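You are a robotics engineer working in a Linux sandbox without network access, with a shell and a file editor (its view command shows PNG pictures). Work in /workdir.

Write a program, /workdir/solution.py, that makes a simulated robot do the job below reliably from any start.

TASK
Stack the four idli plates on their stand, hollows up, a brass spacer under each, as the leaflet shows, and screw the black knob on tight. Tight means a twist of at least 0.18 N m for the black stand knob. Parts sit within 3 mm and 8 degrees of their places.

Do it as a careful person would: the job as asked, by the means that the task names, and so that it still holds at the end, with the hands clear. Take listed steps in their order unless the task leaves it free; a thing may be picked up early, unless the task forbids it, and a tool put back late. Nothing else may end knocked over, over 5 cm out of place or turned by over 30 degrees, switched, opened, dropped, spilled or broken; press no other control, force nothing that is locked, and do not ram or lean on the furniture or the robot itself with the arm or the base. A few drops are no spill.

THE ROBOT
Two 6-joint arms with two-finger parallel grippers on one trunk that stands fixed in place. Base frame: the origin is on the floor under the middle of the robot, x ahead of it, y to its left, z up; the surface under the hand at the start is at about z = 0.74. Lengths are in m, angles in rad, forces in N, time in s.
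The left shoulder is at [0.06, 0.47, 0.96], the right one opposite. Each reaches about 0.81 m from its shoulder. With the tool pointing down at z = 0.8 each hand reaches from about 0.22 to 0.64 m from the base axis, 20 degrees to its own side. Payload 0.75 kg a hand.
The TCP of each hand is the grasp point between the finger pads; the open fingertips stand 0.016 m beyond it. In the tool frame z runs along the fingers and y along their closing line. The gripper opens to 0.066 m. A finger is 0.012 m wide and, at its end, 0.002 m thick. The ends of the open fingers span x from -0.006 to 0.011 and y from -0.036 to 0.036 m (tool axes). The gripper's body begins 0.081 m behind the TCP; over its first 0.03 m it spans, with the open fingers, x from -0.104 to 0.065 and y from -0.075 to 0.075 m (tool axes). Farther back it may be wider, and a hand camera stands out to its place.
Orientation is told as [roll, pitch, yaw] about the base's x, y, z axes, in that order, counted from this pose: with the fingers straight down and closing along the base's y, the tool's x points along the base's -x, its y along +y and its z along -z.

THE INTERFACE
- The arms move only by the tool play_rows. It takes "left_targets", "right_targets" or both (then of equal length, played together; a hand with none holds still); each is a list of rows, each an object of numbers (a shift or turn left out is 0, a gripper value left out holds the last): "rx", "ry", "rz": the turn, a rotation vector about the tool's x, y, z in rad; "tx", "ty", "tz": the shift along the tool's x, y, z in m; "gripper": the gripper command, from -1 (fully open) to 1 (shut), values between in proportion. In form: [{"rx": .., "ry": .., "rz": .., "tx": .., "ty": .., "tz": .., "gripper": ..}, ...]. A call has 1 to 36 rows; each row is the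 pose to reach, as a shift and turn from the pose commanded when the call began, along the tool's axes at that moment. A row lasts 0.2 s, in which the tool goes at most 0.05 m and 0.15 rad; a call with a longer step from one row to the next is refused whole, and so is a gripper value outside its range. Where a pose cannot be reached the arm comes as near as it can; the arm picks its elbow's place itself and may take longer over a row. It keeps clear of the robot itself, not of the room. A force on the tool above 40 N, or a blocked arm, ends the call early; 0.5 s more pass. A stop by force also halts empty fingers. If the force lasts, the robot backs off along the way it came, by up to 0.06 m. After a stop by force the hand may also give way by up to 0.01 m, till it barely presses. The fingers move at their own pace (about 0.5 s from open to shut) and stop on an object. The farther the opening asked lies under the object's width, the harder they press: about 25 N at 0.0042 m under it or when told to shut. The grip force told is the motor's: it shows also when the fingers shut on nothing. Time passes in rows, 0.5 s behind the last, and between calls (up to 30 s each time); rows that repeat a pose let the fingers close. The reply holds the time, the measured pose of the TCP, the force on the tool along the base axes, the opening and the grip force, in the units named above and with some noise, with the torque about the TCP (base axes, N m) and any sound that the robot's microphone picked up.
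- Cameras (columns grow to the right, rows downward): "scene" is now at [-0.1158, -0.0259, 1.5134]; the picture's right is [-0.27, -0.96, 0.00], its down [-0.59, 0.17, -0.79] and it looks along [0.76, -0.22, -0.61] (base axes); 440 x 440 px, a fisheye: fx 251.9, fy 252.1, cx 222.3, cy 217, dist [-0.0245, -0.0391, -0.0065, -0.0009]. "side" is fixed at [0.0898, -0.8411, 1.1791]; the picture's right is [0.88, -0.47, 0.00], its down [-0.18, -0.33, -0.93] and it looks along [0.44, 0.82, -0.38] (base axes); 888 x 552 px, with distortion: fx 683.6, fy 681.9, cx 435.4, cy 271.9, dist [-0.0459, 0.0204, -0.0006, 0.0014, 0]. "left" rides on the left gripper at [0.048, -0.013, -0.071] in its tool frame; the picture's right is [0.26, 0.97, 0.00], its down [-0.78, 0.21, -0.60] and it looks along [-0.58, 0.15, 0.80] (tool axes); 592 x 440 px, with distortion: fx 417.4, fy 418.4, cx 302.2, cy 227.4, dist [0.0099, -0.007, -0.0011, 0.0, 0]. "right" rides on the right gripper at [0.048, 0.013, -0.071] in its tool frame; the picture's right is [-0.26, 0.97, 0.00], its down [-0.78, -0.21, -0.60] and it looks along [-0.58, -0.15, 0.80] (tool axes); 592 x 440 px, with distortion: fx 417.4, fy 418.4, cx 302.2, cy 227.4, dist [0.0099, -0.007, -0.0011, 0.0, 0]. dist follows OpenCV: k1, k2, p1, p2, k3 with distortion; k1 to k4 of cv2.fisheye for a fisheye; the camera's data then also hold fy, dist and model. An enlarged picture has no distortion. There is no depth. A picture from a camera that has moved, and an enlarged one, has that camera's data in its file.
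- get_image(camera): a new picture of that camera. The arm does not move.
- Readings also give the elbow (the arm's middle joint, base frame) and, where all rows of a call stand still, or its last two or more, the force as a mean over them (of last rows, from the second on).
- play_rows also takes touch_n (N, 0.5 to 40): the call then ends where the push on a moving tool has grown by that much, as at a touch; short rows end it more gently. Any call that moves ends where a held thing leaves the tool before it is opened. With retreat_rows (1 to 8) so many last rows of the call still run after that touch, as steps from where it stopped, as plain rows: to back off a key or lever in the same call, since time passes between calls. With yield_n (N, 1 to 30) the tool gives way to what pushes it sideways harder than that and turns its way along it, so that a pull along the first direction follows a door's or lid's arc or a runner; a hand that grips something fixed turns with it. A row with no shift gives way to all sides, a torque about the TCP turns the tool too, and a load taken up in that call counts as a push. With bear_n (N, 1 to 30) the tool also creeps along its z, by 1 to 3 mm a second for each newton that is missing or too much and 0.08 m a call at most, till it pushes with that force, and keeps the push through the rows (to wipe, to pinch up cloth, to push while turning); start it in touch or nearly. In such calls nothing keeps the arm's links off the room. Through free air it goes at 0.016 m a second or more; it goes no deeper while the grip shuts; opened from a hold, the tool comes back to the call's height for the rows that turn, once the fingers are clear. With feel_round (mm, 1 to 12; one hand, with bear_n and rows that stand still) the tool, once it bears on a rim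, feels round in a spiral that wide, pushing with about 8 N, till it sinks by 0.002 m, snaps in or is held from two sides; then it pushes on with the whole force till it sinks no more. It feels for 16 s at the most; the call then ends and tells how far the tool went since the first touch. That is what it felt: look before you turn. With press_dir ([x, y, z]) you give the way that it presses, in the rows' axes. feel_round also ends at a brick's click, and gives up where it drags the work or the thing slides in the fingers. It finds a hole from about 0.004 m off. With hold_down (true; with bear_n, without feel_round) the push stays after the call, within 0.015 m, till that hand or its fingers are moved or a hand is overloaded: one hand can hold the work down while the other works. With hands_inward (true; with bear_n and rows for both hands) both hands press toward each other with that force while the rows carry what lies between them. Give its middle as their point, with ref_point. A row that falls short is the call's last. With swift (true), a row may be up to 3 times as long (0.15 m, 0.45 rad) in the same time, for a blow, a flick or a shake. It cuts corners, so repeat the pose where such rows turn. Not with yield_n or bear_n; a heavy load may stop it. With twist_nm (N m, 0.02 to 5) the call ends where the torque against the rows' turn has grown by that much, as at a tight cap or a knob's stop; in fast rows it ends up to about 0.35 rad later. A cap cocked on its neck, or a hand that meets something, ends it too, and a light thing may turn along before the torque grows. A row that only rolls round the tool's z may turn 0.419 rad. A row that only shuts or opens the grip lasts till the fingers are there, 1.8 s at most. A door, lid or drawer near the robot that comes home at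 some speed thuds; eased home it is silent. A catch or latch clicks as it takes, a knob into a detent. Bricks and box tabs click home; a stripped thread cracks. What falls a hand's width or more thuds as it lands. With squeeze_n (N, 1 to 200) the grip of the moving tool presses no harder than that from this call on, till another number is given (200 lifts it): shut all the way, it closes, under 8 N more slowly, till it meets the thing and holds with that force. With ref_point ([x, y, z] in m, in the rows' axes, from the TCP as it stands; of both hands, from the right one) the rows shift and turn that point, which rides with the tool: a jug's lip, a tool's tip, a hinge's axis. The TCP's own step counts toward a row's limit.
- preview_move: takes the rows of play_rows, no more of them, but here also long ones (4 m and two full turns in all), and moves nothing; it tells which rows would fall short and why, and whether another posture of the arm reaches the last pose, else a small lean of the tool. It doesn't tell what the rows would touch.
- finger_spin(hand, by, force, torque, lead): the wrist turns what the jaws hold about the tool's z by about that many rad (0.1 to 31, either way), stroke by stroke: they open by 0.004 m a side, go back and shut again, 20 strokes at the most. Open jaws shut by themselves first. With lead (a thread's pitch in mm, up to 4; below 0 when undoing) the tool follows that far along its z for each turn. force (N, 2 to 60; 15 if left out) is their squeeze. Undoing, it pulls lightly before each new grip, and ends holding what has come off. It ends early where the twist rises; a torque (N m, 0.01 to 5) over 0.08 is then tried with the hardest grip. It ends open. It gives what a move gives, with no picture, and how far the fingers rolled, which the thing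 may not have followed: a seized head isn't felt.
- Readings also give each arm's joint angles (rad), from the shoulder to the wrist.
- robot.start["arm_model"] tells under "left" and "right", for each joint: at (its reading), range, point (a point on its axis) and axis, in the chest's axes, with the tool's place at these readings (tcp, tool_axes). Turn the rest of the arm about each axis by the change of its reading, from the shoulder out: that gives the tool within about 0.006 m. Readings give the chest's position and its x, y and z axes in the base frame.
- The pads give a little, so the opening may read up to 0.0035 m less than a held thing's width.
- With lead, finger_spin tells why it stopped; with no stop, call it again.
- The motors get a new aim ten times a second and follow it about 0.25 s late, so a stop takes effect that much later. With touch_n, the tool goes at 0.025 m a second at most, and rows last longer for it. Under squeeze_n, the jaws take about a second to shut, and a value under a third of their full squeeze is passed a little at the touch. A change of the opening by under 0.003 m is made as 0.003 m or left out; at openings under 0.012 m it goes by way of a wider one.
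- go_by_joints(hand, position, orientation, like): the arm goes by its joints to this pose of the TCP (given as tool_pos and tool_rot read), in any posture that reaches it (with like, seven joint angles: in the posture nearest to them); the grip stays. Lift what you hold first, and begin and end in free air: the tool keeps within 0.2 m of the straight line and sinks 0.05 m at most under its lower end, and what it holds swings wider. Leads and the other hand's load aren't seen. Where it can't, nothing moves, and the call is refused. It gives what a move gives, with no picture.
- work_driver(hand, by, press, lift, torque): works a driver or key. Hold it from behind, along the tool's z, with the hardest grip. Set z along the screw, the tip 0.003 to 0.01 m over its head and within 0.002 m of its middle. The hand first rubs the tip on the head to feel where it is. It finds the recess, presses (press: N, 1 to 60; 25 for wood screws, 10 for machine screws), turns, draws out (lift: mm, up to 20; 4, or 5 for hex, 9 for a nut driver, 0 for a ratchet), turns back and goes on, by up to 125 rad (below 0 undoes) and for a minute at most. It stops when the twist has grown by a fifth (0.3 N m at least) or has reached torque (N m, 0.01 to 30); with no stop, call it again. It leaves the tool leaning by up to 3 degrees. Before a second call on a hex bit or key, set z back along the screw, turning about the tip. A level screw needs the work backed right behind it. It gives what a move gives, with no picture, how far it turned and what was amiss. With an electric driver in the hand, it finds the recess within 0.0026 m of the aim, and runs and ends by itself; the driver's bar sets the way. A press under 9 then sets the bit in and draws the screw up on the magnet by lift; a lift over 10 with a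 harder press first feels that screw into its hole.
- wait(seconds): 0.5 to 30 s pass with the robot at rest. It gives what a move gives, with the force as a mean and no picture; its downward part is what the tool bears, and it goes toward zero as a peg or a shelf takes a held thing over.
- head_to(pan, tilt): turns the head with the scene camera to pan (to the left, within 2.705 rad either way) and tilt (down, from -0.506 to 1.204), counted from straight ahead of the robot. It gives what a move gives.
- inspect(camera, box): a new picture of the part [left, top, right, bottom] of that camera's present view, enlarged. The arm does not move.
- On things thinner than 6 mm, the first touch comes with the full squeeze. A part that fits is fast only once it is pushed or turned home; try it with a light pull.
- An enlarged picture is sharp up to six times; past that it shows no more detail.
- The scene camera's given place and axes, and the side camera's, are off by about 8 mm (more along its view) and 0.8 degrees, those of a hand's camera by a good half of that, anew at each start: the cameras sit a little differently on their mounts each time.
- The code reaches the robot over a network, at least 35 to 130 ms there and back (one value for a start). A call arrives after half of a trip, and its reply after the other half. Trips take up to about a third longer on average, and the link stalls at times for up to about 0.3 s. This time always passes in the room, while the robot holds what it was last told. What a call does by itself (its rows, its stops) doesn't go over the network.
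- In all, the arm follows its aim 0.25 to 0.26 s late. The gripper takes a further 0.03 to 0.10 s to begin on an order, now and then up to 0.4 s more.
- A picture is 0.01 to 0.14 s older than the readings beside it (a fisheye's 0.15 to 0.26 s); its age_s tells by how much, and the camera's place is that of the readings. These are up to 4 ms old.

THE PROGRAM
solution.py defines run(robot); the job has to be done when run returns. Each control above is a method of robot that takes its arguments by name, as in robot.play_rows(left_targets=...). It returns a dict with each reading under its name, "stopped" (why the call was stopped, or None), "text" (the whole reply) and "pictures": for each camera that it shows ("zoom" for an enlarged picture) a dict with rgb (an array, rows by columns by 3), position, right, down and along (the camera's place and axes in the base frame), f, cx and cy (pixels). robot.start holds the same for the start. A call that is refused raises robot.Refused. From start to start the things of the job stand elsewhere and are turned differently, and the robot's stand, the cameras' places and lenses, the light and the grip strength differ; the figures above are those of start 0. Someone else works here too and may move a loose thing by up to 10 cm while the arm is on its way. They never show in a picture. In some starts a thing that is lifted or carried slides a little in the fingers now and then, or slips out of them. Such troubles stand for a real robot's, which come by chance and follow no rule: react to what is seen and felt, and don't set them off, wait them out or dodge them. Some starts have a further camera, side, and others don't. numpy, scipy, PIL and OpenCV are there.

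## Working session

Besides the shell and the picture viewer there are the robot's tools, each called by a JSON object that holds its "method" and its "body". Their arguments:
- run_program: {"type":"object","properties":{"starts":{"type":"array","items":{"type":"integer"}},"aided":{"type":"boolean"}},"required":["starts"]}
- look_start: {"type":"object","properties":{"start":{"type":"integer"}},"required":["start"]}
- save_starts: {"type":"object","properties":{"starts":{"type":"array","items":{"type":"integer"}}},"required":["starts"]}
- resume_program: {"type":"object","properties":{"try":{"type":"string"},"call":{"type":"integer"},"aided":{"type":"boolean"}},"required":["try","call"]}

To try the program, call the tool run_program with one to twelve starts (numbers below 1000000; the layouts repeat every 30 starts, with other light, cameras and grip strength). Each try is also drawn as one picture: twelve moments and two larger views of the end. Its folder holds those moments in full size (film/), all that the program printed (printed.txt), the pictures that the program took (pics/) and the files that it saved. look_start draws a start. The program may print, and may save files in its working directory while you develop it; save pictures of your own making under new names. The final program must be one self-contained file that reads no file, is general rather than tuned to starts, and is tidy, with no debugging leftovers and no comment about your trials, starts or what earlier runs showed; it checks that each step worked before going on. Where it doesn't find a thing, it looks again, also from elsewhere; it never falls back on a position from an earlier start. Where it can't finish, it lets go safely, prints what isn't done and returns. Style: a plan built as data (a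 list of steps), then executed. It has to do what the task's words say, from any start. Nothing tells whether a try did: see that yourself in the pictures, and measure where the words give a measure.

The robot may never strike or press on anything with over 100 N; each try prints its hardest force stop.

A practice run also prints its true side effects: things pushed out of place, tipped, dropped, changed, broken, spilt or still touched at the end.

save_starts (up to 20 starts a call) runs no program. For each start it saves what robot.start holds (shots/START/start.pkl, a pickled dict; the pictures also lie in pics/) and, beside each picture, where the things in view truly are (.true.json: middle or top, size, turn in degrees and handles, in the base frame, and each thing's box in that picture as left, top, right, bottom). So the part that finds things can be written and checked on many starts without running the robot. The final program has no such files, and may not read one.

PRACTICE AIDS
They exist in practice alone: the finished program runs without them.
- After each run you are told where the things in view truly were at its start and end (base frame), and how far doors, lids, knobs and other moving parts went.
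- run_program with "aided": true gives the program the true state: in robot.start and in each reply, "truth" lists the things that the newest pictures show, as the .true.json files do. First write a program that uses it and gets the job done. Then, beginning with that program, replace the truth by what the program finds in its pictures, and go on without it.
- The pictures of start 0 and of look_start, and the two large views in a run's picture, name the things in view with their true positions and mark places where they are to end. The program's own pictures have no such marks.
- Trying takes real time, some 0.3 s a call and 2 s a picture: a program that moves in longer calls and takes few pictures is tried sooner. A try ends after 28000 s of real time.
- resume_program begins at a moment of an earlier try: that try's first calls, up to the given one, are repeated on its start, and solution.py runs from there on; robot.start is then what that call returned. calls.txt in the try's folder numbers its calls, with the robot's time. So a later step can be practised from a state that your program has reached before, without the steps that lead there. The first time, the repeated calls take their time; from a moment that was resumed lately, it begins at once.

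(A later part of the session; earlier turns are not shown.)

```bash
cd /workdir; wc -l src/*.py; cat src/60_job.py
```

```text
    85 src/10_geometry.py
   222 src/20_camera.py
   306 src/30_things.py
   120 src/40_survey.py
   329 src/50_arm.py
    51 src/55_head.py
   841 src/60_job.py
  1954 total
# ---------------------------------------------------------------- the job

ORDER = ['spacer', 'plate'] * 4 + ['knob']                   # what goes on the rod, from below
WIDTH = {'spacer': 2 * SPACER_RADIUS, 'plate': 2 * HUB_RADIUS, 'knob': 2 * KNOB_RADIUS}
SEATS = TABLE + BOSS_TOP + np.cumsum([0] + [HEIGHT[kind] for kind in ORDER])
TIP = TABLE + ROD_TOP
CRUISE = TIP + 0.07                      # the TCP's height for passing over the rod
BESIDE = 0.22                            # how far from the rod a hand passes the stack at any height
GRIP_HEIGHT = {'spacer': 0.0095, 'plate': HUB_HEIGHT - 0.0013, 'knob': 0.0225}
GRIP_POINT = {'spacer': np.array([0.0033, 0, 0.011]), 'plate': np.array([0.0033, 0, 0.011]),
              'knob': np.array([0.0005, 0, 0.009])}
ENTRY = {'spacer': 0.0065, 'plate': 0.0065, 'knob': 0.004}      # so far below the rod's tip, a thing has gone on
SCREW_POINT = np.array([0.0, 0.0, 0.003])
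ROD_POINT = np.array([0.003, 0, 0.008])
ROD_ROOM = 0.118                         # how much rod may stand above the grip of a tilted hand
HAND = np.array([[x, y, z] for y in (-0.075, 0, 0.075) for x, z in ((-0.035, -0.081), (0.035, -0.081))]
                + [[-0.104, y, -0.096] for y in (-0.021, 0.021)] + [[0.07, y, -0.07] for y in (-0.03, 0.03)]
                + [[x, y, z] for x in (-0.03, 0.03) for y in (-0.03, 0.03) for z in (-0.14, -0.2)])
TILTS = -38 * DEG, 45 * DEG              # between these the hand's body stays off the table
PROFILE = {'spacer': [(SPACER_RADIUS, 0)], 'plate': [(HUB_RADIUS, 0)], 'knob': KNOB_STEM + KNOB_HEAD}
TUMBLES = {'spacer': (UP, math.pi), 'plate': (-UP, 12 * DEG), 'knob': (UP, math.pi)}      # an axis, and leans from it
FEEL = [0.0009 * toward(k * THIRD) for k in (0, 1, 2, 0.5, 1.5, 2.5)]      # where to try beside the rod's tip as seen
AIM_TWIST, ENOUGH_TWIST = 0.39, 0.28     # as read, with the wrist's own friction; the task asks for 0.18 N m


def need(condition, complaint):
    if not condition:
        raise Trouble(complaint)


def level_of(count):
    """The height of the top plate's underside with so many things on the rod, or the foot's if there is no plate."""
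    return SEATS[2 * (count // 2) - 1] if count >= 2 else TABLE


def upright_tilt(held):
    """The tilt of the hand at which a held thing stands upright."""
    return math.atan2(-held.axis[0], -held.axis[2])


class Job:
    def __init__(self, robot):
        self.body = Body(robot)
        self.arms = list(self.body.arms.values())
        self.head = Head(self.body)
        self.calibrated = False
        self.pan = 0.0                   # where the head looks from
        self.count = 0                   # how many things are on the rod
        self.unsure = False              # whether one more may have got on
        self.loose = []                  # the things still to be put on, as last seen
        self.doubted = []                # where a thing seemed to stand, but a nearer look did not bear it out
        self.stand = None                # the middle of the foot's underside
        self.viewer = None               # the arm whose view of the stand holds at present
        self.rise = 0.0                  # how much higher than it is that arm sees the rod's tip
        self.yaw = self.due_yaw = 0.0    # how the top plate is turned, and how it should be
        self.table_view = self.foot = None
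        self.area = None                 # the corners of the part of the table where the things lay at first
        self.feel = itertools.cycle(FEEL)

    # Getting about

    def park(self, *arms):
        self.body.play({arm: arm.track(arm.over(arm.chain.shoulder + [0.26, 0, 0.07], hand_frame(0, 0), CRUISE))
                        for arm in arms or self.arms})

    def other(self, arm):
        return self.arms[1 - self.arms.index(arm)]

    def make_way(self, arm):
        if abs(arm.pose()[0][1] - arm.chain.shoulder[1]) > 0.05:
            self.park(arm)

    def route(self, arm, p, R):
        """Waypoints to a pose: low over the table, or over the rod's height if the hand passes near the stand."""
        if self.stand is not None:
            low = arm.over(p, R, TRAY + 0.08)
            poses = [arm.pose(q) for q in arm.track(low)]
            room = BESIDE if arm.held else 0.15
            if all(np.linalg.norm(flat(p - self.stand)) > room and self.clear_of_stand(p, R) for p, R in poses):
                return low
        return arm.over(p, R, CRUISE)

    def travel(self, arm, p, R, **options):
        """Moves an arm to a pose, with the other arm out of the way."""
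        self.make_way(self.other(arm))
        arm.go(*self.route(arm, p, R), **options)

    def viewpoint(self, arm, target, aside, elevation, distance):
        """A pose to look at a target from: flatter or steeper than asked where the reach needs it, and
        farther where the stand is in the way."""
        for farther, flatter in itertools.product(np.arange(0, 0.3, 0.05), np.r_[0:35:4, -8, -16, -24] * DEG):
            p, R = arm.viewpoint(target, arm.bearing(target) + aside, elevation - flatter, distance + farther)
            q = arm.joints_for(p, R)
            if q is not None and q[2] > 0.6 and self.clear_of_stand(p, R):
                if farther: log('farther', farther)
                return p, R
        raise Trouble(f'the {arm.side} arm cannot get a view of {np.round(target, 2)}')

    def clear_of_stand(self, p, R):
        """Whether the hand, taken as a row of balls, keeps off the rod and the plates on it."""
        return self.stand is None or all(
            math.hypot(max(np.linalg.norm((p - back * R[:, 2] - self.stand)[:2]) - radius, 0), max(p[2] - back * R[2, 2] - top, 0)) > size
            for back, size in ((0, 0.05), (0.05, 0.07), (0.1, 0.11), (0.2, 0.06))
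            for radius, top in ((PLATE_RADIUS, SEATS[self.count]), (0, TIP)))

    def least_tilt(self, arm, target, aside, point, tilts=range(30, 71, 5), bend=0.6):
        """Tool axes, tilted as little as the reach allows, with which a point of the tool gets to target."""
        for tilt in tilts:
            R = hand_frame(arm.bearing(target) + aside, tilt * DEG)
            q = arm.joints_for(target - R @ point, R)
            if q is not None and q[2] > (bend if tilt else 0.3):
                return R
        raise Trouble(f'the {arm.side} arm cannot reach the stand')

    def nearest_arm(self, place):
        return min(self.arms, key=lambda arm: np.linalg.norm(arm.chain.shoulder - place))

    @property
    def tip(self):
        return np.r_[self.stand[:2], TIP + self.rise]

    # Finding things

    def find_stand(self, eye, top):
        """The stand in a view of the table, by its foot or its top plate. Returns whether it was found."""
        for level in sorted({level_of(self.count + self.unsure), level_of(self.count)}, reverse=True):
            for thing in eye.gather(top, 'plate' if level > TABLE else 'foot', level):
                if thing.seen_height > level - 0.012 and not thing.leans:
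                    self.foot, self.stand = thing, np.r_[thing.base[:2], TABLE]
                    return True
        return False

    def on_rod(self, kind, eye, point):
        """Whether what an eye sees at a point may be one of the things on the rod."""
        rod = np.array([np.r_[self.stand[:2], z + MIDDLE[kind]] for z in SEATS[:self.count + 1]])
        return np.linalg.norm(np.cross(rod - eye, unit(point - eye)), axis=1).min() < 0.012

    def find_loose(self, eye, top, kind):
        """The things of a kind in a view of the table that stand upright and are not on the rod."""
        things = (thing for thing in eye.gather(top, kind, TRAY) if not self.on_rod(kind, thing.eye, thing.at(MIDDLE[kind]))
                  and (kind == 'plate' or all(np.linalg.norm(thing.base - place) > 0.005 for place in self.doubted)))
        return list(itertools.islice(things, ORDER[self.count:].count(kind)))

    def other_views(self):
        """Views of the table from the hands, for what the head does not see."""
        for arm in self.arms:
            for x, y in ((0.42, 0.3), (0.42, 0.85), (0.6, 0.5)):
                target = np.array([x, y * arm.chain.shoulder[1], TABLE])
                self.travel(arm, *self.viewpoint(arm, target, 0, 55 * DEG, 0.42), opening=OPEN)
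                yield arm, arm.table()

    def survey(self):
        self.viewer = None
        self.park()
        self.head.aim(self.pan, 0.9)
        self.table_view = self.head.table()
        if not self.find_stand(self.head, self.table_view):
            need(any(self.find_stand(*view) for view in self.other_views()), 'the stand is nowhere to be seen')
            self.foot = None
            self.park()
        self.loose = [thing for kind in HEIGHT for thing in self.find_loose(self.head, self.table_view, kind)]
        log('survey', mm(self.stand), [(t.kind, mm(t.base[:2]), round(t.quality, 2)) for t in self.loose])

    def choose(self, kind):
        """The next loose thing of a kind: one that leans first, then the right side, and the nearer one first.
        Missing ones are looked for, and stood up if they have tumbled."""
        for _ in range(4):
            things, stray = [thing for thing in self.loose if thing.kind == kind], None
            if len(things) < ORDER[self.count:].count(kind):
                stray = self.find_stray(self.head, self.table_view, kind)
            for view in () if things or stray else self.other_views():
                things = self.find_loose(*view, kind)
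                self.loose += things
                stray = None if things else self.find_stray(*view, kind)
                if things or stray:
                    break
            if stray is None:
                break
            self.stand_up(*stray)
        need(things, f'no loose {kind} is to be seen')
        return min(things, key=lambda thing: (not thing.leans, thing.base[1] > 0, thing.base[0]))

    def calibrate(self):
        """Each arm looks at the plates on its side from several places, and so learns how far its readings are off."""
        plates, mounts = {}, {}
        for arm in self.arms:
            own = sorted((thing for thing in self.loose if thing.kind == 'plate' and self.nearest_arm(thing.base) is arm),
                         key=lambda thing: np.linalg.norm(thing.base - arm.chain.shoulder))
            need(own, f'no plate is to be seen on the {arm.side}')
            plates[arm], mounts[arm], arm.sightings = (own[0], own[:2][-1]), [], []
        self.area = [extreme([thing.base[:2] for thing in self.loose], 0) for extreme in (np.min, np.max)]
        for k, aside, elevation, distance in ((0, 0, 56, 0.26), (0, 0.7, 48, 0.22), (0, -0.7, 48, 0.22),
                                              (1, 0, 32, 0.24), (1, 0, 55, 0.22)):
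            self.body.play({arm: arm.track([self.viewpoint(arm, plates[arm][k].at(PLATE_FACE), aside * arm.chain.sign,
                                                           elevation * DEG, distance)]) for arm in self.arms}, OPEN)
            for arm in self.arms:
                view = arm.look()
                mount, plate = arm.note_fingers(view), find_plate(view, plates[arm][k].base, 0.06)
                if mount is not None:
                    mounts[arm].append(mount)
                if plate is not None:
                    arm.note_plate(view, plate, k, TRAY)
        pairs = []
        for arm in self.arms:
            need(mounts[arm] and len(arm.sightings) >= 4, f'the {arm.side} camera did not make out its fingers or the plates')
            arm.finger_mount = np.median(mounts[arm], 0)
            arm.mount = arm.finger_mount.copy()
            misfit = arm.learn()
            log('learn', arm.side, misfit, dg(arm.offsets), len(mounts[arm]), len(arm.sightings))
            need(misfit < 20, f'the views of the {arm.side} camera do not agree')
            for q, base, _, k, _ in arm.sightings:
                eye, R = arm.camera(*arm.pose(q))
                pairs.append((arm, Thing('plate', eye + R @ base), plates[arm][k]))
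        if self.foot is not None:
            self.body.play({arm: arm.track(arm.over(*self.viewpoint(arm, self.stand + 0.08 * UP, 0, 35 * DEG, 0.33), 0.9))
                            for arm in self.arms})
            feet = [(arm, find_outline(arm.look(), 'foot', self.stand, [0.06, 0.06, 0]), self.foot) for arm in self.arms]
            pairs += [pair for pair in feet if pair[1].quality > 0.5]
            log('feet', [pair[1].quality for pair in feet])
        misfit = self.head.agree(pairs)
        log('agree', misfit, mm(self.head.mount[:3]), dg(self.head.mount[3:]), [dg(a.offsets[0]) for a in self.arms])
        need(misfit < 15, 'the head and the hands do not see things in the same places')
        self.calibrated = True

    # The stand

    def see_stack(self, arm, count, turned=False):
        """Looks whether the stand carries so many things, each in its seat. Returns the top one as seen,
        or None. With turned, the top plate is new or has just been turned on the rod."""
        low = level_of(count)
        for aside in (0, 0.5, -0.5):
            base = np.r_[self.stand[:2], low]
            self.travel(arm, *self.viewpoint(arm, np.r_[base[:2], (low + TIP) / 2], aside, 40 * DEG, 0.22 + 0.55 * (TIP - low)),
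                        opening=OPEN)
            if count < 2:
                top = seen = find_outline(arm.look(ball(base, 0.09)), 'foot', base, [0.025, 0.025, 0.006])
                log('foot', mm(seen.base - base), seen.quality)
                if seen.quality < 0.5:
                    continue
            else:
                top = seen = find_plate(arm.look(ball(base, 0.1)), base, 0.03)
                if seen is not None: log('top plate', mm(seen.base - base), dg(seen.axis[:2]), dg(wrap(seen.yaw - self.due_yaw, THIRD)), seen.quality)
                if seen is None or abs(seen.base[2] - low) > 0.007 or lean_of(seen.axis) > 6 * DEG:
                    continue
            if count % 2:
                kind, base = ORDER[count - 1], seen.base + (SEATS[count - 1] - low) * UP
                play = 0.004 * (kind == 'knob')
                reach = [0.002, 0.002, 0.004 + play] if count > 1 else [0.007, 0.007, 0.004]
                axes = LEVEL if kind == 'knob' else frame_of(seen.axis)
                top = find_outline(arm.look(ball(base + MIDDLE[kind] * UP, 0.03)), kind, base + play * UP, reach, axes)
                top.gap = top.base[2] - base[2]
                log('top', kind, mm(top.base - base), top.quality)
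                if top.quality < 0.45 or abs(top.gap - play) > 0.005 + play:
                    continue
            if count >= 2:
                self.due_yaw += 0 if turned else wrap(seen.yaw - self.yaw, THIRD)
                self.yaw = seen.yaw
< truncated lines 267-573 >
... = (GRIP_HEIGHT['spacer'] + HUB_HEIGHT - GRIP_HEIGHT['plate']) * (top.kind == 'spacer')
            top = self.grasp(arm, top, R, deeper=to_hub)
            arm.swing(top.base, -error)
            self.let_go(arm, TIP + 0.04)
            need(self.see_stack(arm, self.count, True), 'the plate is not in its seat')
        need(abs(wrap(self.yaw - self.due_yaw, THIRD)) < 5 * DEG, 'the plate is not turned as the leaflet shows')

    # The knob

    def wind_back(self, arm, knob, tilt):
        """Turns the open fingers back round the knob and centres them on it; a tilted hand swings
        higher, to keep off the top plate. Returns the knob as seen."""
        p, R = arm.pose()
        if tilt:
            arm.go((p + 0.014 * UP, R), step=0.007)
        arm.swing(knob.base, 2 * math.pi)
        knob = self.look_closely(arm, Thing('knob', knob.base))
        grip, R = knob.at(GRIP_HEIGHT['knob']), hand_frame(heading_of(arm.pose()[1]), tilt)
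        if tilt:
            arm.go((grip + 0.003 * UP - R @ SCREW_POINT, R), step=0.005)
        arm.settle(SCREW_POINT, grip, R, 0.0007, 0.002, 6)
        log('stroke', mm(knob.base - self.tip), mm(grip - arm.point(SCREW_POINT)))
        return knob

    def press_home(self, arm, knob):
        """Turns the knob on in small steps, pressing the stand onto the table so that it does not turn along.
        Returns the twist that was reached."""
        arm.stay(6, **arm.pressing(9))
        twists, height = [0.0] * 3, arm.pose()[0][2]
        while len(twists) < 19 and np.mean(twists[-2:]) < AIM_TWIST and arm.pose()[0][2] > height - 0.003:
            arm.swing(knob.base, -0.08, **arm.pressing(9))
            twists.append(arm.twist())
        log('twists', np.round(twists, 2), mm(arm.pose()[0][2] - height), self.body.now[arm.side + '_gripper_force'])
        arm.stay(5, **arm.pressing(1))
        return max(np.median(twists[n:n + 3]) for n in range(len(twists) - 2))

    def tighten(self):
        """Runs the knob down stroke by stroke, and then turns it tight."""
        self.stack(len(ORDER))
        arm = self.nearest_arm(self.stand)
        knob = self.see_stack(arm, self.count)
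        if knob is None:
            self.count, self.unsure = self.count - 1, True
            raise Trouble('the knob is not on the rod')
        grip = knob.at(GRIP_HEIGHT['knob'])
        R = self.least_tilt(arm, grip + 0.01 * UP, 0, SCREW_POINT, (0, 15, 20, 25, 30, 35, 40), 0.95)
        tilt = round(math.acos(min(-R[2, 2], 1)), 3)
        self.travel(arm, arm.within_reach(grip + 0.03 * UP - R @ SCREW_POINT, R), R, opening=WIDTH['knob'] + 0.016)
        knob = self.look_closely(arm, knob)
        arm.go((knob.at(GRIP_HEIGHT['knob']) - R @ SCREW_POINT, R), step=0.008)
        seated, turned = False, 0.0
        while turned < 70:
            knob = self.wind_back(arm, knob, tilt)
            self.shut_on(arm, knob)
            if seated:
                twist = self.press_home(arm, knob)
                seated, turned = twist > 0.15, turned + 5
            else:
                angle, stopped = arm.swing(arm.point(SCREW_POINT), -2 * math.pi, twist_nm=0.12)
                twist, turned = 0.0, turned + max(-angle, 1.0)
                seated = stopped is not None or turned > 45
            arm.stay(2, WIDTH['knob'] + 0.016)
            if twist > ENOUGH_TWIST:
                break
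        self.let_go(arm, TIP + 0.06)
        need(twist > ENOUGH_TWIST, 'the knob does not get tight')
        knob = self.see_stack(arm, self.count)
        need(knob and knob.gap < 0.0038, 'the knob is not down on the top plate')
        print(f'The knob is tight: the wrist read {twist:.2f} N m.')

    # Things that have tumbled

    def find_stray(self, eye, top, kind):
        """A tumbled thing of a kind in a view of the table: the arm that has looked it over and the thing, or None."""
        guesses, plates = [], [thing.at(PLATE_FACE) for thing in self.loose if thing.kind == 'plate']
        if self.count > 1:
            plates.insert(0, np.r_[self.stand[:2], level_of(self.count) + PLATE_FACE])
        for place in likely_places(top, kind, TRAY, False):
            sight = place + MIDDLE[kind] * UP - top.pos
            if self.on_rod(kind, top.pos, top.pos + sight) or any(
                    thing.kind == kind and np.linalg.norm(thing.base - place) < 0.012 for thing in self.loose):
                continue
            for floor in plates * (kind != 'plate') + [place]:
                centre = top.pos + sight * (floor[2] + HEIGHT[kind] / 2 - top.pos[2]) / sight[2]
                if np.linalg.norm(flat(centre - floor)) < PLATE_RADIUS:
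                    break
            guesses.append(find_tumbled([eye.look(ball(centre, RADIUS[kind] + 0.025))], kind, centre, [0.012, 0.012, 0], *TUMBLES[kind]))
        log('strays', kind, [(mm(g.centre), round(g.quality, 2)) for g in guesses])
        for guess in sorted(guesses, key=lambda guess: -guess.quality)[:3]:
            if guess.quality > 0.48:
                arm = self.nearest_arm(guess.base)
                thing = self.look_over(arm, guess)
                if thing is not None:
                    return arm, thing
        return None

    def look_over(self, arm, guess):
        """A tumbled thing as a hand sees it from two sides, or None."""
        kind, views = guess.kind, []
        for aside in (-0.55, 0.55):
            self.travel(arm, *self.viewpoint(arm, guess.centre, aside, 50 * DEG, 0.19 + RADIUS[kind]), opening=OPEN)
            views.append(arm.look(ball(guess.centre, RADIUS[kind] + 0.025)))
        if kind == 'plate' and any(find_plate(view, guess.centre, 0.03) for view in views):
            return None
        thing = find_tumbled(views, kind, guess.centre, [0.014] * 3, *TUMBLES[kind])
        log('looked over', mm(thing.centre), dg(lean_of(thing.axis)), dg(azimuth_of(thing.axis)), thing.quality)
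        return thing if thing.quality > 0.42 else None

    def grip_across(self, arm, thing, low, high):
        """The tool's axes for a grip across a tumbled thing, such that it comes as near to upright as can be
        when the hand is tilted between low and high."""
        options = []
        for heading, tilt in itertools.product(azimuth_of(thing.axis) + np.arange(0, 360, 10) * DEG, np.linspace(*TILTS, 13)):
            R = hand_frame(heading, tilt)
            if abs(R[:, 1] @ thing.axis) < 0.15:
                R = turn(np.cross(thing.axis, R[:, 1]) * (R[:, 1] @ thing.axis)) @ R
                p = thing.at(GRIP_HEIGHT[thing.kind]) - R @ GRIP_POINT[thing.kind]
                wanted = upright_tilt(thing.in_hand(p, R))
                end = np.clip(wanted, low, high)
                options.append((10 * abs(wanted - end) + tilt ** 2 + end ** 2 + 0.5 * abs(wrap(heading - arm.bearing(p)))
                                + arm.strain((p, R), (p + 0.05 * UP, R)) + 400 * self.crowding(thing, p, R), R))
        cost, R = min(options, key=lambda option: option[0])
        log('across', cost, dg(math.acos(-R[2, 2])), dg(wrap(heading_of(R) - arm.bearing(thing.base))))
        need(cost < math.inf, f'the tumbled {thing.kind} is out of reach')
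        return R

    def free_spot(self, arm, held, near):
        """How a held thing is to be set down on a clear spot, as near to upright as the hand's tilt allows."""
        points, room = self.table_view.points[::8, ::8].reshape(-1, 3), clear_room(self.table_view)[::8, ::8].ravel()
        cost = (np.linalg.norm(points - near, axis=1) + 20 * np.maximum(RADIUS[held.kind] + 0.03 - room, 0)
                + 5 * np.maximum(BESIDE - np.linalg.norm(points - self.stand, axis=1), 0)
                + 3 * np.linalg.norm(points[:, :2] - np.clip(points[:, :2], *self.area), axis=1))
        tilt = np.clip(upright_tilt(held), *TILTS)
        lean = abs(upright_tilt(held) - tilt)
        height = (TRAY - TABLE) / 2 - min(z * math.cos(lean) - r * math.sin(lean) for r, z in PROFILE[held.kind])
        for n in [n for n in cost.argsort() if room[n] > RADIUS[held.kind]][:400]:
            for aside in (0, 2.4, -2.4):
                R = hand_frame(arm.bearing(points[n]) + aside, tilt)
                p = points[n] + height * UP - R @ held.base
                if arm.strain((p, R), (p + 0.05 * UP, R)) < 1 and self.clear_of_stand(p, R):
                    log('spot', mm(points[n]), room[n], cost[n], aside, dg(tilt), dg(lean))
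                    return Thing(held.kind, p + R @ held.base, R @ held.axes)
        raise Trouble(f'there is no room to set the {held.kind} down')

    def turn_over(self, giver):
        """Passes an upturned plate to the other hand, which takes the other end of the hub. Returns that arm."""
        taker, held = self.other(giver), giver.held.reversed()
        way = unit([0, taker.chain.shoulder[1], 0])
        place = np.array([min(self.stand[0] + 0.17, 0.53), 0, TIP + 0.09])
        R = hand_frame(azimuth_of(way), math.pi / 2)
        R = frame_of(way) @ frame_of(R @ held.axis).T @ R
        S = hand_frame(azimuth_of(-way), 65 * DEG)
        plate = Thing('plate', place, R @ held.axes)
        p = plate.at(GRIP_HEIGHT['plate']) - S @ GRIP_POINT['plate']
        spot = self.free_spot(taker, plate.in_hand(p, S), flat(taker.chain.shoulder) + [0.35, 0, TABLE])
        giver.go(*giver.over(place - R @ held.base, R, place[2]), step=0.025)
        taker.go((p + 0.14 * way, S), (p + 0.06 * way, S), opening=WIDTH['plate'] + 0.014)
        try:
            plate.base = giver.point(held.base)
            seen = find_outline(taker.look(ball(plate.at(HUB_HEIGHT), 0.035)), 'plate', plate.base, [0.014] * 3, plate.axes)
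            log('offered', mm(seen.base - plate.base), seen.quality, giver.q.round(2), taker.q.round(2))
            need(seen.quality > 0.45, 'the other hand does not see the hub')
            plate = self.grasp(taker, seen, S, way)
            giver.held, taker.held, taker.origin = None, plate.in_hand(*taker.pose()), spot
        finally:
            empty, back = (giver, -way) if taker.held else (taker, way)
            empty.stay(2, WIDTH['plate'] + 0.014)
            p, R = empty.pose()
            empty.go((p + 0.1 * back, R), step=0.015)
            self.park(empty)
        return taker

    def stand_up(self, arm, thing):
        """Takes up a leaning or tumbled thing and sets it down the right way up, or nearer to it, on a clear spot."""
        if not thing.tumbled:
            self.pick(arm, thing)
            arm.origin = self.free_spot(arm, arm.held, thing.base)
        elif thing.kind == 'plate':
            thing = thing.reversed()
            self.lift(arm, self.grasp(arm, thing, self.grip_across(arm, thing, TILTS[0], -20 * DEG)))
            arm = self.turn_over(arm)
        else:
            R = self.grip_across(arm, thing, *TILTS)
            self.lift(arm, self.grasp(arm, thing, R, unit(UP - R[:, 2])))
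            arm.origin = self.free_spot(arm, arm.held, thing.base)
        self.put_back(arm)
        self.let_go(arm, TRAY + 0.09)
        self.survey()

    # After trouble

    def withdraw(self):
        """Sets down what the hands hold, or leaves it on the rod if it does not come off, and takes them away."""
        for arm in self.arms:
            if arm.held is not None and arm.opening > WIDTH[arm.held.kind] - 0.006:
                try:
                    self.put_back(arm)
                except Trouble:
                    offset = arm.point(arm.held.base) - self.tip
                    if np.linalg.norm(flat(offset)) > 0.03 or offset[2] > 0.003:
                        raise
            if arm.opening < OPEN - 0.005:
                self.let_go(arm, TRAY + 0.09)
            arm.held = None
        self.park()

    def see_plate_below(self, arm):
        """Reads off the vents of the plate under the top one how the top one should be turned."""
        below = Thing('plate', np.r_[self.stand[:2], level_of(self.count - 2)])
        for aside in (0, 0.55, -0.55):
            self.travel(arm, *self.viewpoint(arm, below.at(PLATE_FACE), aside, 25 * DEG, 0.27))
            seen = find_turn(arm.look(ball(below.base, PLATE_RADIUS)), below, THIRD / 2)
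            log('below', seen and (dg(wrap(seen.yaw + THIRD / 2 - self.due_yaw, THIRD)), seen.quality))
            if seen and seen.quality >= 4:
                self.due_yaw = seen.yaw + THIRD / 2
                return

    def take_stock(self):
        """Takes off what leans on the stack. Then looks whether one more thing has got on the rod, and whether
        the top plate has been turned against the one below."""
        propped = [thing for thing in self.loose if thing.leans and np.linalg.norm(thing.base - self.stand) < 2 * PLATE_RADIUS + 0.01]
        if propped:
            self.stand_up(self.nearest_arm(propped[0].base), propped[0])
        arm, due_yaw = self.nearest_arm(self.stand), self.due_yaw
        if not (self.unsure and self.note_stacked(arm)):
            need(self.see_stack(arm, self.count), 'the stand is not as it was')
        self.unsure = False
        if self.count >= 4 and abs(wrap(self.due_yaw - due_yaw, THIRD / 2)) > 2 * DEG:
            self.see_plate_below(arm)

    def recover(self):
        self.withdraw()
        if not self.calibrated:
            self.pan = -0.15 if self.pan > 0 else self.pan + 0.15
        self.survey()
        if self.calibrated and self.count < len(ORDER):
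            self.take_stock()
            self.bring_stand()
            self.stagger()


PLAN = ([('find the parts', Job.survey),
         ('calibrate the arms and cameras', Job.calibrate),
         ('find the parts exactly', Job.survey),
         ('bring the stand within reach', Job.bring_stand)]
        + [step for n in (1, 2, 3, 4) for step in ((f'put spacer {n} on the rod', Job.stack, 2 * n - 1),
                                                   (f'put plate {n} on the rod', Job.stack, 2 * n),
                                                   (f'stagger plate {n}', Job.stagger))]
        + [('set the knob on the rod', Job.stack, len(ORDER)),
           ('screw the knob tight', Job.tighten),
           ('take the hands clear', Job.park)])
ATTEMPTS = 5


def carry_out(job, text, action, *arguments):
    """Does one step of the plan, starting it afresh after trouble. Returns whether it worked."""
    for attempt in range(ATTEMPTS):
        try:
            if attempt:
                job.recover()
            action(job, *arguments)
            return True
        except (Trouble, ArithmeticError, LookupError, ValueError, cv2.error) as trouble:
            print(f'Trouble in the step "{text}": {trouble}')
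            log('TROUBLE', text, trouble, '' if isinstance(trouble, Trouble) else traceback.format_exc())
    return False


def run(robot):
    job = Job(robot)
    for number, step in enumerate(PLAN):
        if not carry_out(job, *step):
            carry_out(job, 'let go', Job.withdraw)
            print('Not done: ' + '; '.join(text for text, *_ in PLAN[number:]))
            return
    print('Done.')
```

```bash
cd /workdir; cat dev/s1.py; cat dev/full.py; cat dev/build.sh; cat dev/final.py; cat dev/last.sh
```

```text
import glob
def yaws(robot):
    return [(t[1],t[2],t[3]) for t in sorted(truths(robot,'plate'),key=lambda t:t[1][2]) if abs(t[1][1]+0.05)<0.22]
@guarded
def run(robot):
    j=fix(restore(glob.glob('/workdir/runs/051_start76/state_0338*')[0],robot))
    for d,az,z in ((0.125,100,0.90),(0.135,80,0.94),(0.11,120,0.88),(0.12,60,0.92),(0.13,140,0.93),(0.10,90,0.87)):
        for attempt in range(3):
          try:
            if attempt: j.recover()
            thing=j.choose('plate'); arm=j.nearest_arm(thing.base); j.find_tip(arm); j.pick(arm,thing)
            R=j.placing_axes(arm,arm.held); P=np.r_[j.stand[:2],z]+d*toward(az*DEG)
            j.unsure=True; j.viewer=None
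            arm.go(*arm.over(P-R@arm.held.base,R,0.96))
            j.let_go(arm,TIP+0.06); break
          except Trouble as t: log('TROUBLE pre',t)
        log('Y dropped',yaws(robot))
        for attempt in range(3):
            try: j.recover(); break
            except Trouble as t: log('TROUBLE',t)
        log('Y recovered',yaws(robot))
_carry=carry_out
def verdict(j):
    r=j.body.robot.get_image(camera='scene'); CALLS[0]+=1; T=r.get('truth',[]); T=T if isinstance(T,list) else T['things']
    P=sorted([t for t in T if 'plate' in t['name']],key=lambda t:t['centre'][2])
    log('VERDICT',[t['centre'][2] for t in P],'stagger',[round((b['yaw']-a['yaw'])%120-60) for a,b in zip(P,P[1:])],[(t['centre'][2],t['yaw']) for t in T if 'knob' in t['name'] or 'foot' in t['name']],'top',P[-1]['yaw'] if P else None)
def carry_out(job,text,*a):
    log('=====',text,job.body.now['time']); ok=_carry(job,text,*a)
    if text.startswith('set the knob') or text.startswith('take the hands'): verdict(job)
    if ok and not text.startswith('stagger'): save(job,str([s[0] for s in PLAN].index(text)+1) if text!='let go' else 'x')
    return ok
run=guarded(run)
#!/bin/bash
cd /workdir; cat src/*.py dev/dbg.py "$@" > solution.py; python3 -c "import ast;ast.parse(open('solution.py').read())"
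import glob,re,ast
out=[]
for f in sorted(glob.glob('/workdir/src/*.py')):
    for l in open(f):
        if re.match(r'\s*(if [^:]*: )?log\(',l): continue
        out.append(l)
s=''.join(out).rstrip('\n')+'\n'
ast.parse(s)
open('/workdir/solution.py','w').write(s)
print(len(s.splitlines()),'lines')
#!/bin/bash
cd /workdir; n=${1:-$(ls runs | tail -1 | cut -c1-3)}
for d in runs/${n}_*; do echo "## $d $(ls $d | grep state | tail -3 | tr '\n' ' ')"; grep -v "  press\|  lower" $d/log.txt | grep -E "${2:-.}" | sed 's/array//g' | cut -c1-${3:-260}; done
```

```bash
cd /workdir; sed -n 262,580p src/60_job.py
```

```text
    def find_tip(self, arm):
        """Takes the bearing of the rod's tip from two sides."""
        need(self.viewer is arm or self.see_stack(arm, self.count), 'the stand is not as it was')
        guess, point = self.tip, np.array([-0.012, 0, 0.05])
        for sides in ((-0.55, 0.55), (0.75, -0.2), (-0.75, 0.25)):
            views = []
            for aside in sides:
                R = self.least_tilt(arm, guess + 0.02 * UP, aside, point)
                arm.go(*arm.over(guess - R @ point, R, TIP + 0.03))
                views.append(arm.look(ball(guess - 0.008 * UP, 0.024)))
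            rod = find_rod(views, guess, min(0.025, TIP - SEATS[self.count] - 0.004), [0.007, 0.007, 0.002])
            log('rod', mm(rod.base[:2]), mm(rod.base - guess), rod.quality)
            if rod.quality > 0.55:
                self.stand, self.rise = np.r_[rod.base[:2], TABLE], (rod.base[2] + guess[2]) / 2 - TIP
                return
            need(self.stand_is_still_there(), 'the stand has been moved')
        raise Trouble("the rod's tip is not where it should be")

    def stand_is_still_there(self):
        """Whether the head sees the rims of the foot and the plates about as well here as anywhere near."""
        view = self.head.look(ball(self.stand + 0.03 * UP, 0.16))
        rims = [(FOOT_RADIUS, FOOT_RIM)] + [(PLATE_RADIUS, z - TABLE + PLATE_FACE) for z in SEATS[1:self.count:2]]
        edges = np.vstack([near_edges(view, self.stand, LEVEL, r, z, 30) for r, z in rims])
        shifts = grid([0.11, 0.11, 0], 0.002)
        scores = shift_scores(view, view.tones, edges, shifts, 0.0014 * view.pixels_per_metre(self.stand), 0.12)
        here = scores[np.linalg.norm(shifts, axis=1) < 0.009].max()
        log('still', here, scores.max(), mm(shifts[scores.argmax()][:2]))
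        return here > 0.8 * scores.max()

    def better_place(self):
        """A free place for the stand that both arms reach well, or None if it is well enough where it is."""
        room = free_room(self.table_view, self.stand, SEATS[self.count] - TABLE)
        spots = np.vstack([self.stand, self.table_view.points[room > FOOT_RADIUS + 0.008]])
        room = np.r_[0.1, room[room > FOOT_RADIUS + 0.008]]
        left, right = (np.linalg.norm((spots - arm.chain.shoulder)[:, :2], axis=1) for arm in self.arms)
        cost = (10 * np.maximum(right - 0.525, 0) + 5 * np.maximum(left - 0.61, 0)
                + 0.3 * np.linalg.norm(spots - self.stand, axis=1) + 3 * np.maximum(0.1 - room, 0))
        log('place', mm(self.stand), mm(spots[cost.argmin()]), cost[0], cost.min(), left[cost.argmin()], right[cost.argmin()])
        return spots[cost.argmin()] if cost[0] > cost.min() + 0.15 else None

    def bring_stand(self):
        """Takes the stand by its rod to where both arms reach over it: lifted a little, or slid if plates weigh it down."""
        goal = self.better_place() if self.count < 7 else None
        if goal is None:
            return
        arm = self.nearest_arm(self.stand)
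        self.find_tip(arm)
        grip = self.tip - 0.028 * UP
        R = self.least_tilt(arm, grip + 0.04 * UP, 0, ROD_POINT)
        self.viewer = None
        arm.go(*arm.over(grip - R @ ROD_POINT - 0.045 * toward(heading_of(R)), R, TIP + 0.03), opening=0.045)
        arm.go((grip - R @ ROD_POINT, R), step=0.015)
        arm.settle(ROD_POINT, grip, R, 0.001, 0.003)
        arm.stay(3, 0)
        log('rod width', arm.opening, dg(math.acos(-R[2, 2])))
        need(arm.opening > 0.002, 'the fingers missed the rod')
        lift = (0.032 if self.count < 2 else 0.014) * UP
        p, R = arm.pose()
        arm.go((p + lift, R), step=0.008)
        log('lifted', mm(arm.pose()[0] - p), self.body.now[arm.side + '_force'])
        p, R = arm.pose()
        try:
            arm.go((p + flat(goal - arm.point(ROD_POINT)), R), step=0.01, hold=2)
        finally:
            log('carried', mm(arm.pose()[0] - p), dg(turn_of(arm.pose()[1] @ R.T)), self.body.now[arm.side + '_force'])
            p, R = arm.pose()
            arm.go((p - lift, R), step=0.004, hold=1)
        arm.stay(2, 0.045)
        self.stand = np.r_[arm.point(ROD_POINT)[:2], TABLE]
        p, R = arm.pose()
        arm.go((p - 0.06 * toward(heading_of(R)) + 0.01 * UP, R), step=0.02)
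        need(self.see_stack(arm, self.count), 'the stand is not where it was set down')
        log('set down', mm(self.stand - goal))
        need(np.linalg.norm(self.stand - goal) < 0.02, 'the stand is not where it should be')

    # Taking a thing up

    def crowding(self, thing, p, R):
        """By how much, in all, the open fingers and the hand come too near to other things."""
        half = WIDTH[thing.kind] / 2 + 0.007
        fingers = np.array([[x, s * (half + 0.003 + 0.43 * back), FINGER_END - back] for s in (1, -1)
                            for back in (0, 0.01, 0.02, 0.04) for x in (-0.002 - 0.3 * back, 0.009 + 0.21 * back)])
        others = [(t.base, RADIUS[t.kind], t.base[2] + HEIGHT[t.kind]) for t in self.loose
                  if np.linalg.norm(t.base - thing.base) > 0.012]
        others += [(self.stand, PLATE_RADIUS, SEATS[self.count]), (self.stand, 0.02, 2.0)]
        return sum(max(0.012 - np.maximum(np.linalg.norm((points - base)[:, :2], axis=1) - radius, points[:, 2] - top).min(), 0)
                   for points in (p + fingers @ R.T, p + HAND @ R.T) for base, radius, top in others)

    def placing_axes(self, arm, held):
        """Tool axes that set a held thing upright over the rod, a plate turned against the one below."""
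        R = frame_of(hand_frame(0, 0) @ held.axis).T @ hand_frame(0, 0)
        swing = arm.bearing(self.tip) - heading_of(R)
        if held.kind == 'plate' and self.count > 1:
            swing += wrap(self.due_yaw + THIRD / 2 - azimuth_of((R @ held.axes)[:, 0]) - swing, THIRD)
        return turn(UP * swing) @ R

    def choose_grip(self, arm, thing):
        """The tool's axes for taking a thing such that it can be put on the rod as well."""
        point, options = GRIP_POINT[thing.kind], []
        for tilt in (0, 12, 25, 41) if thing.kind == 'knob' else (25, 33, 41, 50):
            for aside in np.arange(-150, 151, 10) * DEG:
                R = frame_of(thing.axis) @ hand_frame(arm.bearing(thing.base) + aside, tilt * DEG)
                p = thing.at(GRIP_HEIGHT[thing.kind]) - R @ point
                held = thing.in_hand(p, R)
                S = self.placing_axes(arm, held)
                options.append((0.12 * tilt + 0.5 * abs(aside) + 2 * wrap(heading_of(S) - arm.bearing(self.tip)) ** 2
                                + arm.strain((p, R), (p + 0.05 * UP, R), (self.tip + 0.025 * UP - S @ held.base, S))
                                + 400 * self.crowding(thing, p, R), R))
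        cost, R = min(options, key=lambda option: option[0])
        log('grip', cost, dg(math.acos(-R[2, 2])), dg(wrap(heading_of(R) - arm.bearing(thing.base))))
        need(cost < math.inf, f'the {thing.kind} is out of reach')
        return R

    def look_at(self, arm, thing):
        """A loose thing as the hand's camera sees it from a little way off."""
        for aside in (0, 0.6):
            self.travel(arm, *self.viewpoint(arm, thing.at(MIDDLE[thing.kind]), aside, 50 * DEG, 0.22), opening=OPEN)
            if thing.kind == 'plate':
                seen = find_loose_plate(arm.look(), thing.base, 0.04)
            else:
                seen = find_outline(arm.look(ball(thing.base, 0.04)), thing.kind, thing.base, [0.012, 0.012, 0.005])
            if seen is not None: log('look', thing.kind, mm(seen.base - thing.base), dg(seen.axis[:2]), seen.quality)
            if seen is not None and seen.quality > 0.6:
                return seen
        self.doubted.append(thing.base)
        raise Trouble(f'the {thing.kind} does not stand where it seemed to')

    def look_closely(self, arm, thing):
        """A thing just ahead of the fingers, or between them."""
        view = arm.look(ball(thing.at(GRIP_HEIGHT[thing.kind]), 0.025))
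        if thing.tumbled:
            seen = find_tumbled([view], thing.kind, thing.centre, [0.004, 0.004, 0], thing.axis, 0)
        else:
            seen = find_outline(view, thing.kind, thing.base, [0.005, 0.005, 0.002], thing.axes)
        log('close', mm(seen.base - thing.base), seen.quality, dg(lean_of(seen.axis)))
        need(seen.quality > (0.25 if thing.tumbled else 0.45), f'the {thing.kind} is not before the fingers')
        return seen

    def shut_on(self, arm, thing):
        arm.stay(3, 0)
        log('width', arm.opening)
        need(-0.005 < arm.opening - WIDTH[thing.kind] < 0.002, f'the fingers did not close on the {thing.kind}')

    def grasp(self, arm, thing, R, way=UP, deeper=0.0):
        """Comes at a thing from above, or from another way, and grips it. Returns the thing as last seen."""
        point = GRIP_POINT[thing.kind]
        arm.go(*self.route(arm, thing.at(GRIP_HEIGHT[thing.kind]) + 0.03 * way - R @ point, R), opening=WIDTH[thing.kind] + 0.014)
        thing = self.look_closely(arm, thing)
        grip = thing.at(GRIP_HEIGHT[thing.kind] - deeper)
        arm.go((grip + 0.012 * way - R @ point, R), step=0.01)
        arm.settle(point, grip + 0.012 * way, R, 0.002, 0.004)
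        arm.go((grip - R @ point, R), step=0.004)
        miss = arm.settle(point, grip, R, 0.0009, 0.0009)
        log('settle', mm(miss))
        need(np.linalg.norm(miss) < 0.003, f'the fingers do not get to the {thing.kind}')
        self.shut_on(arm, thing)
        return thing

    def lift(self, arm, thing):
        """Lifts a thing that the fingers have shut on."""
        p, R = arm.pose()
        arm.held, arm.origin = thing.in_hand(p, R), thing
        arm.held.base[1] = 0
        arm.go((p + 0.05 * UP, R), step=0.012)

    def pick(self, arm, thing):
        seen = self.look_at(arm, thing)
        seen = self.grasp(arm, seen, self.choose_grip(arm, seen))
        self.loose.remove(thing)
        self.lift(arm, seen)
        if seen.kind != 'knob':          # the knob's wall mirrors the tray; it shows well only over the stack
            self.see_held(arm)

    def see_held(self, arm):
        """Looks how the held thing sits in the fingers now."""
        kind, (p, R) = arm.held.kind, arm.pose()
        base, axes = p + R @ arm.held.base, R @ arm.held.axes
        view = arm.look(ball(base + GRIP_HEIGHT[kind] * axes[:, 2], 0.027))
        seen = find_outline(view, kind, base, [0.008] * 3, axes, 0.03 if kind == 'knob' else 0.1)
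        log('held', mm(R.T @ (seen.base - base)), dg(turn_of(seen.axes @ axes.T)), seen.quality, arm.opening)
        need(seen.quality > 0.5, f'the {kind} has slid in the fingers')
        if kind == 'plate':
            seen = find_turn(arm.look(), seen) or seen
            log('  vents', mm(R.T @ (seen.base - base)), dg(turn_of(seen.axes @ axes.T)), seen.quality)
        arm.held = seen.in_hand(p, R)

    def put_back(self, arm):
        """Sets the held thing down where it came from."""
        R = arm.origin.axes @ arm.held.axes.T
        p = arm.origin.base - R @ arm.held.base
        self.travel(arm, p + 0.03 * UP, R, step=0.025)
        arm.go((p + 0.012 * UP, R), step=0.008)
        arm.settle(arm.held.base, arm.origin.base + 0.008 * UP, R, 0.002, 0.003, 4)
        arm.go((p, R), step=0.003, hold=1)

    def let_go(self, arm, height):
        """Opens the fingers and takes them straight up to a height."""
        arm.stay(2, min(arm.opening + 0.016, OPEN))
        arm.held = None
        p, R = arm.pose()
        if p[2] < height:
            arm.go((arm.within_reach(p + 0.03 * UP, R), R), arm.raised(p, R, max(height, p[2] + 0.03)), step=0.02)

    # Putting a thing on the rod

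    def find_bore(self, arm, aim, R):
        """Brings the held thing's bore down over the rod's tip. Returns whether it went on."""
        mouth = arm.held.base
        arm.go((aim + 0.006 * UP - R @ mouth, R), step=0.005)
        arm.settle(mouth, aim + 0.004 * UP, R, 0.0005, 0.0015)
        log('hover', mm(aim + 0.004 * UP - arm.point(mouth)))
        depths = []
        while len(depths) < 6 or depths[-1] > depths[-5] + 0.001:
            miss = aim - arm.point(mouth)
            log('  press', mm(miss), self.body.now[arm.side + '_force'])
            if miss[2] > ENTRY[arm.held.kind]:
                return True
            depths.append(miss[2])
            arm.nudge(mouth, np.r_[0.8 * miss[:2], -0.002], R)
        return False

    def lower(self, arm, height, R):
        """Slides the held thing down the rod until its underside is at a height."""
        mouth = arm.held.base
        start = arm.point(mouth)[2]
        for z in np.linspace(start, height, 2 + int((start - height) / 0.03))[1:]:
            arm.go((np.r_[self.stand[:2], z] - R @ mouth, R), step=0.008)
            log('  lower', mm(np.r_[self.stand[:2], z] - arm.point(mouth)), self.body.now[arm.side + '_force'])

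    def carry_to_rod(self, arm):
        """Carries the held thing low over the table, and lifts it only beside the stand."""
        here, axes = arm.pose()
        R = self.placing_axes(arm, arm.held)
        p = self.tip + 0.025 * UP - R @ arm.held.base
        away = flat(here - self.stand)
        beside = here - unit(away) * max(np.linalg.norm(away) - BESIDE, 0)
        axes = turn(UP * (arm.bearing(beside) - arm.bearing(here))) @ axes
        arm.go((arm.within_reach(beside, axes), axes), (arm.within_reach(np.r_[beside[:2], p[2]], R), R), (p, R), step=0.025)

    def put_on(self, arm):
        kind, self.viewer, self.unsure = arm.held.kind, None, True
        self.carry_to_rod(arm)
        for again in range(3):
            need(self.stand_is_still_there(), 'the stand has been moved')
            self.see_held(arm)
            R = self.placing_axes(arm, arm.held)
            if self.find_bore(arm, self.tip + (next(self.feel) if again else 0), R):
                break
            arm.go((self.tip + 0.025 * UP - R @ arm.held.base, R), step=0.008)
            arm.settle(arm.held.base, self.tip + 0.025 * UP, R, 0.005, 0.006, 4)
        else:
            raise Trouble(f'the {kind} does not go on the rod')
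        if kind == 'knob':
            arm.stay(4, **arm.pressing(4))
            log('knob depth', mm(self.tip - arm.point(arm.held.base)))
            need(arm.point(arm.held.base)[2] > self.tip[2] - 0.013, 'the knob has gone past the rod')
            arm.held = None
            arm.swing(self.tip, -math.pi, **arm.pressing(6))
            arm.stay(4, **arm.pressing(1))
        else:
            self.lower(arm, self.tip[2] - HEIGHT[kind] - 0.013, R)
            rod = find_rod([arm.look(ball(self.tip - 0.01 * UP, 0.02))], self.tip, 0.009, [0.002] * 3)
            log('through', rod.quality)
            need(rod.quality > 0.62, f'the rod does not come through the {kind}')
            self.lower(arm, self.rise + max(SEATS[self.count] - 0.001, TIP - ROD_ROOM - GRIP_HEIGHT[kind]), R)
        self.let_go(arm, TIP + 0.04)

    def note_stacked(self, arm):
        """Looks whether the next thing sits on the rod, and counts it if so."""
        new_plate = ORDER[self.count] == 'plate'
        if not self.see_stack(arm, self.count + 1, new_plate):
            return False
        if new_plate:
            self.due_yaw = self.due_yaw + THIRD / 2 if self.count > 1 else self.yaw
        self.count, self.unsure = self.count + 1, False
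        return True

    def stack(self, number):
        """Puts the thing with this number, counted from below, on the rod, unless it has got on already."""
        if self.count >= number:
            return
        kind = ORDER[self.count]
        thing = self.choose(kind)
        arm = self.nearest_arm(thing.base)
        self.find_tip(arm)
        self.pick(arm, thing)
        self.put_on(arm)
        need(self.note_stacked(arm), f'the {kind} is not in its seat')

    def stagger(self):
        """Turns the top plate on the rod, if need be, so that its hollows lie between those below.
        The hub may roll in the fingers, so each try takes it from another side."""
        for aside in (0, 0.3, -0.3, 0.15):
            error = wrap(self.yaw - self.due_yaw, THIRD)
            log('stagger', dg(error))
            if abs(error) < 3 * DEG or self.count == len(ORDER):
                return
            arm = self.nearest_arm(self.stand)
            top = self.see_stack(arm, self.count)
            need(top, 'the stand is not as it was')
            R = self.least_tilt(arm, self.tip + 0.02 * UP, aside + error / 2, GRIP_POINT['plate'], (25, 33, 41))
            to_hub = (GRIP_HEIGHT['spacer'] + HUB_HEIGHT - GRIP_HEIGHT['plate']) * (top.kind == 'spacer')
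            top = self.grasp(arm, top, R, deeper=to_hub)
            arm.swing(top.base, -error)
            self.let_go(arm, TIP + 0.04)
            need(self.see_stack(arm, self.count, True), 'the plate is not in its seat')
        need(abs(wrap(self.yaw - self.due_yaw, THIRD)) < 5 * DEG, 'the plate is not turned as the leaflet shows')

    # The knob

    def wind_back(self, arm, knob, tilt):
        """Turns the open fingers back round the knob and centres them on it; a tilted hand swings
        higher, to keep off the top plate. Returns the knob as seen."""
        p, R = arm.pose()
        if tilt:
            arm.go((p + 0.014 * UP, R), step=0.007)
        arm.swing(knob.base, 2 * math.pi)
        knob = self.look_closely(arm, Thing('knob', knob.base))
```

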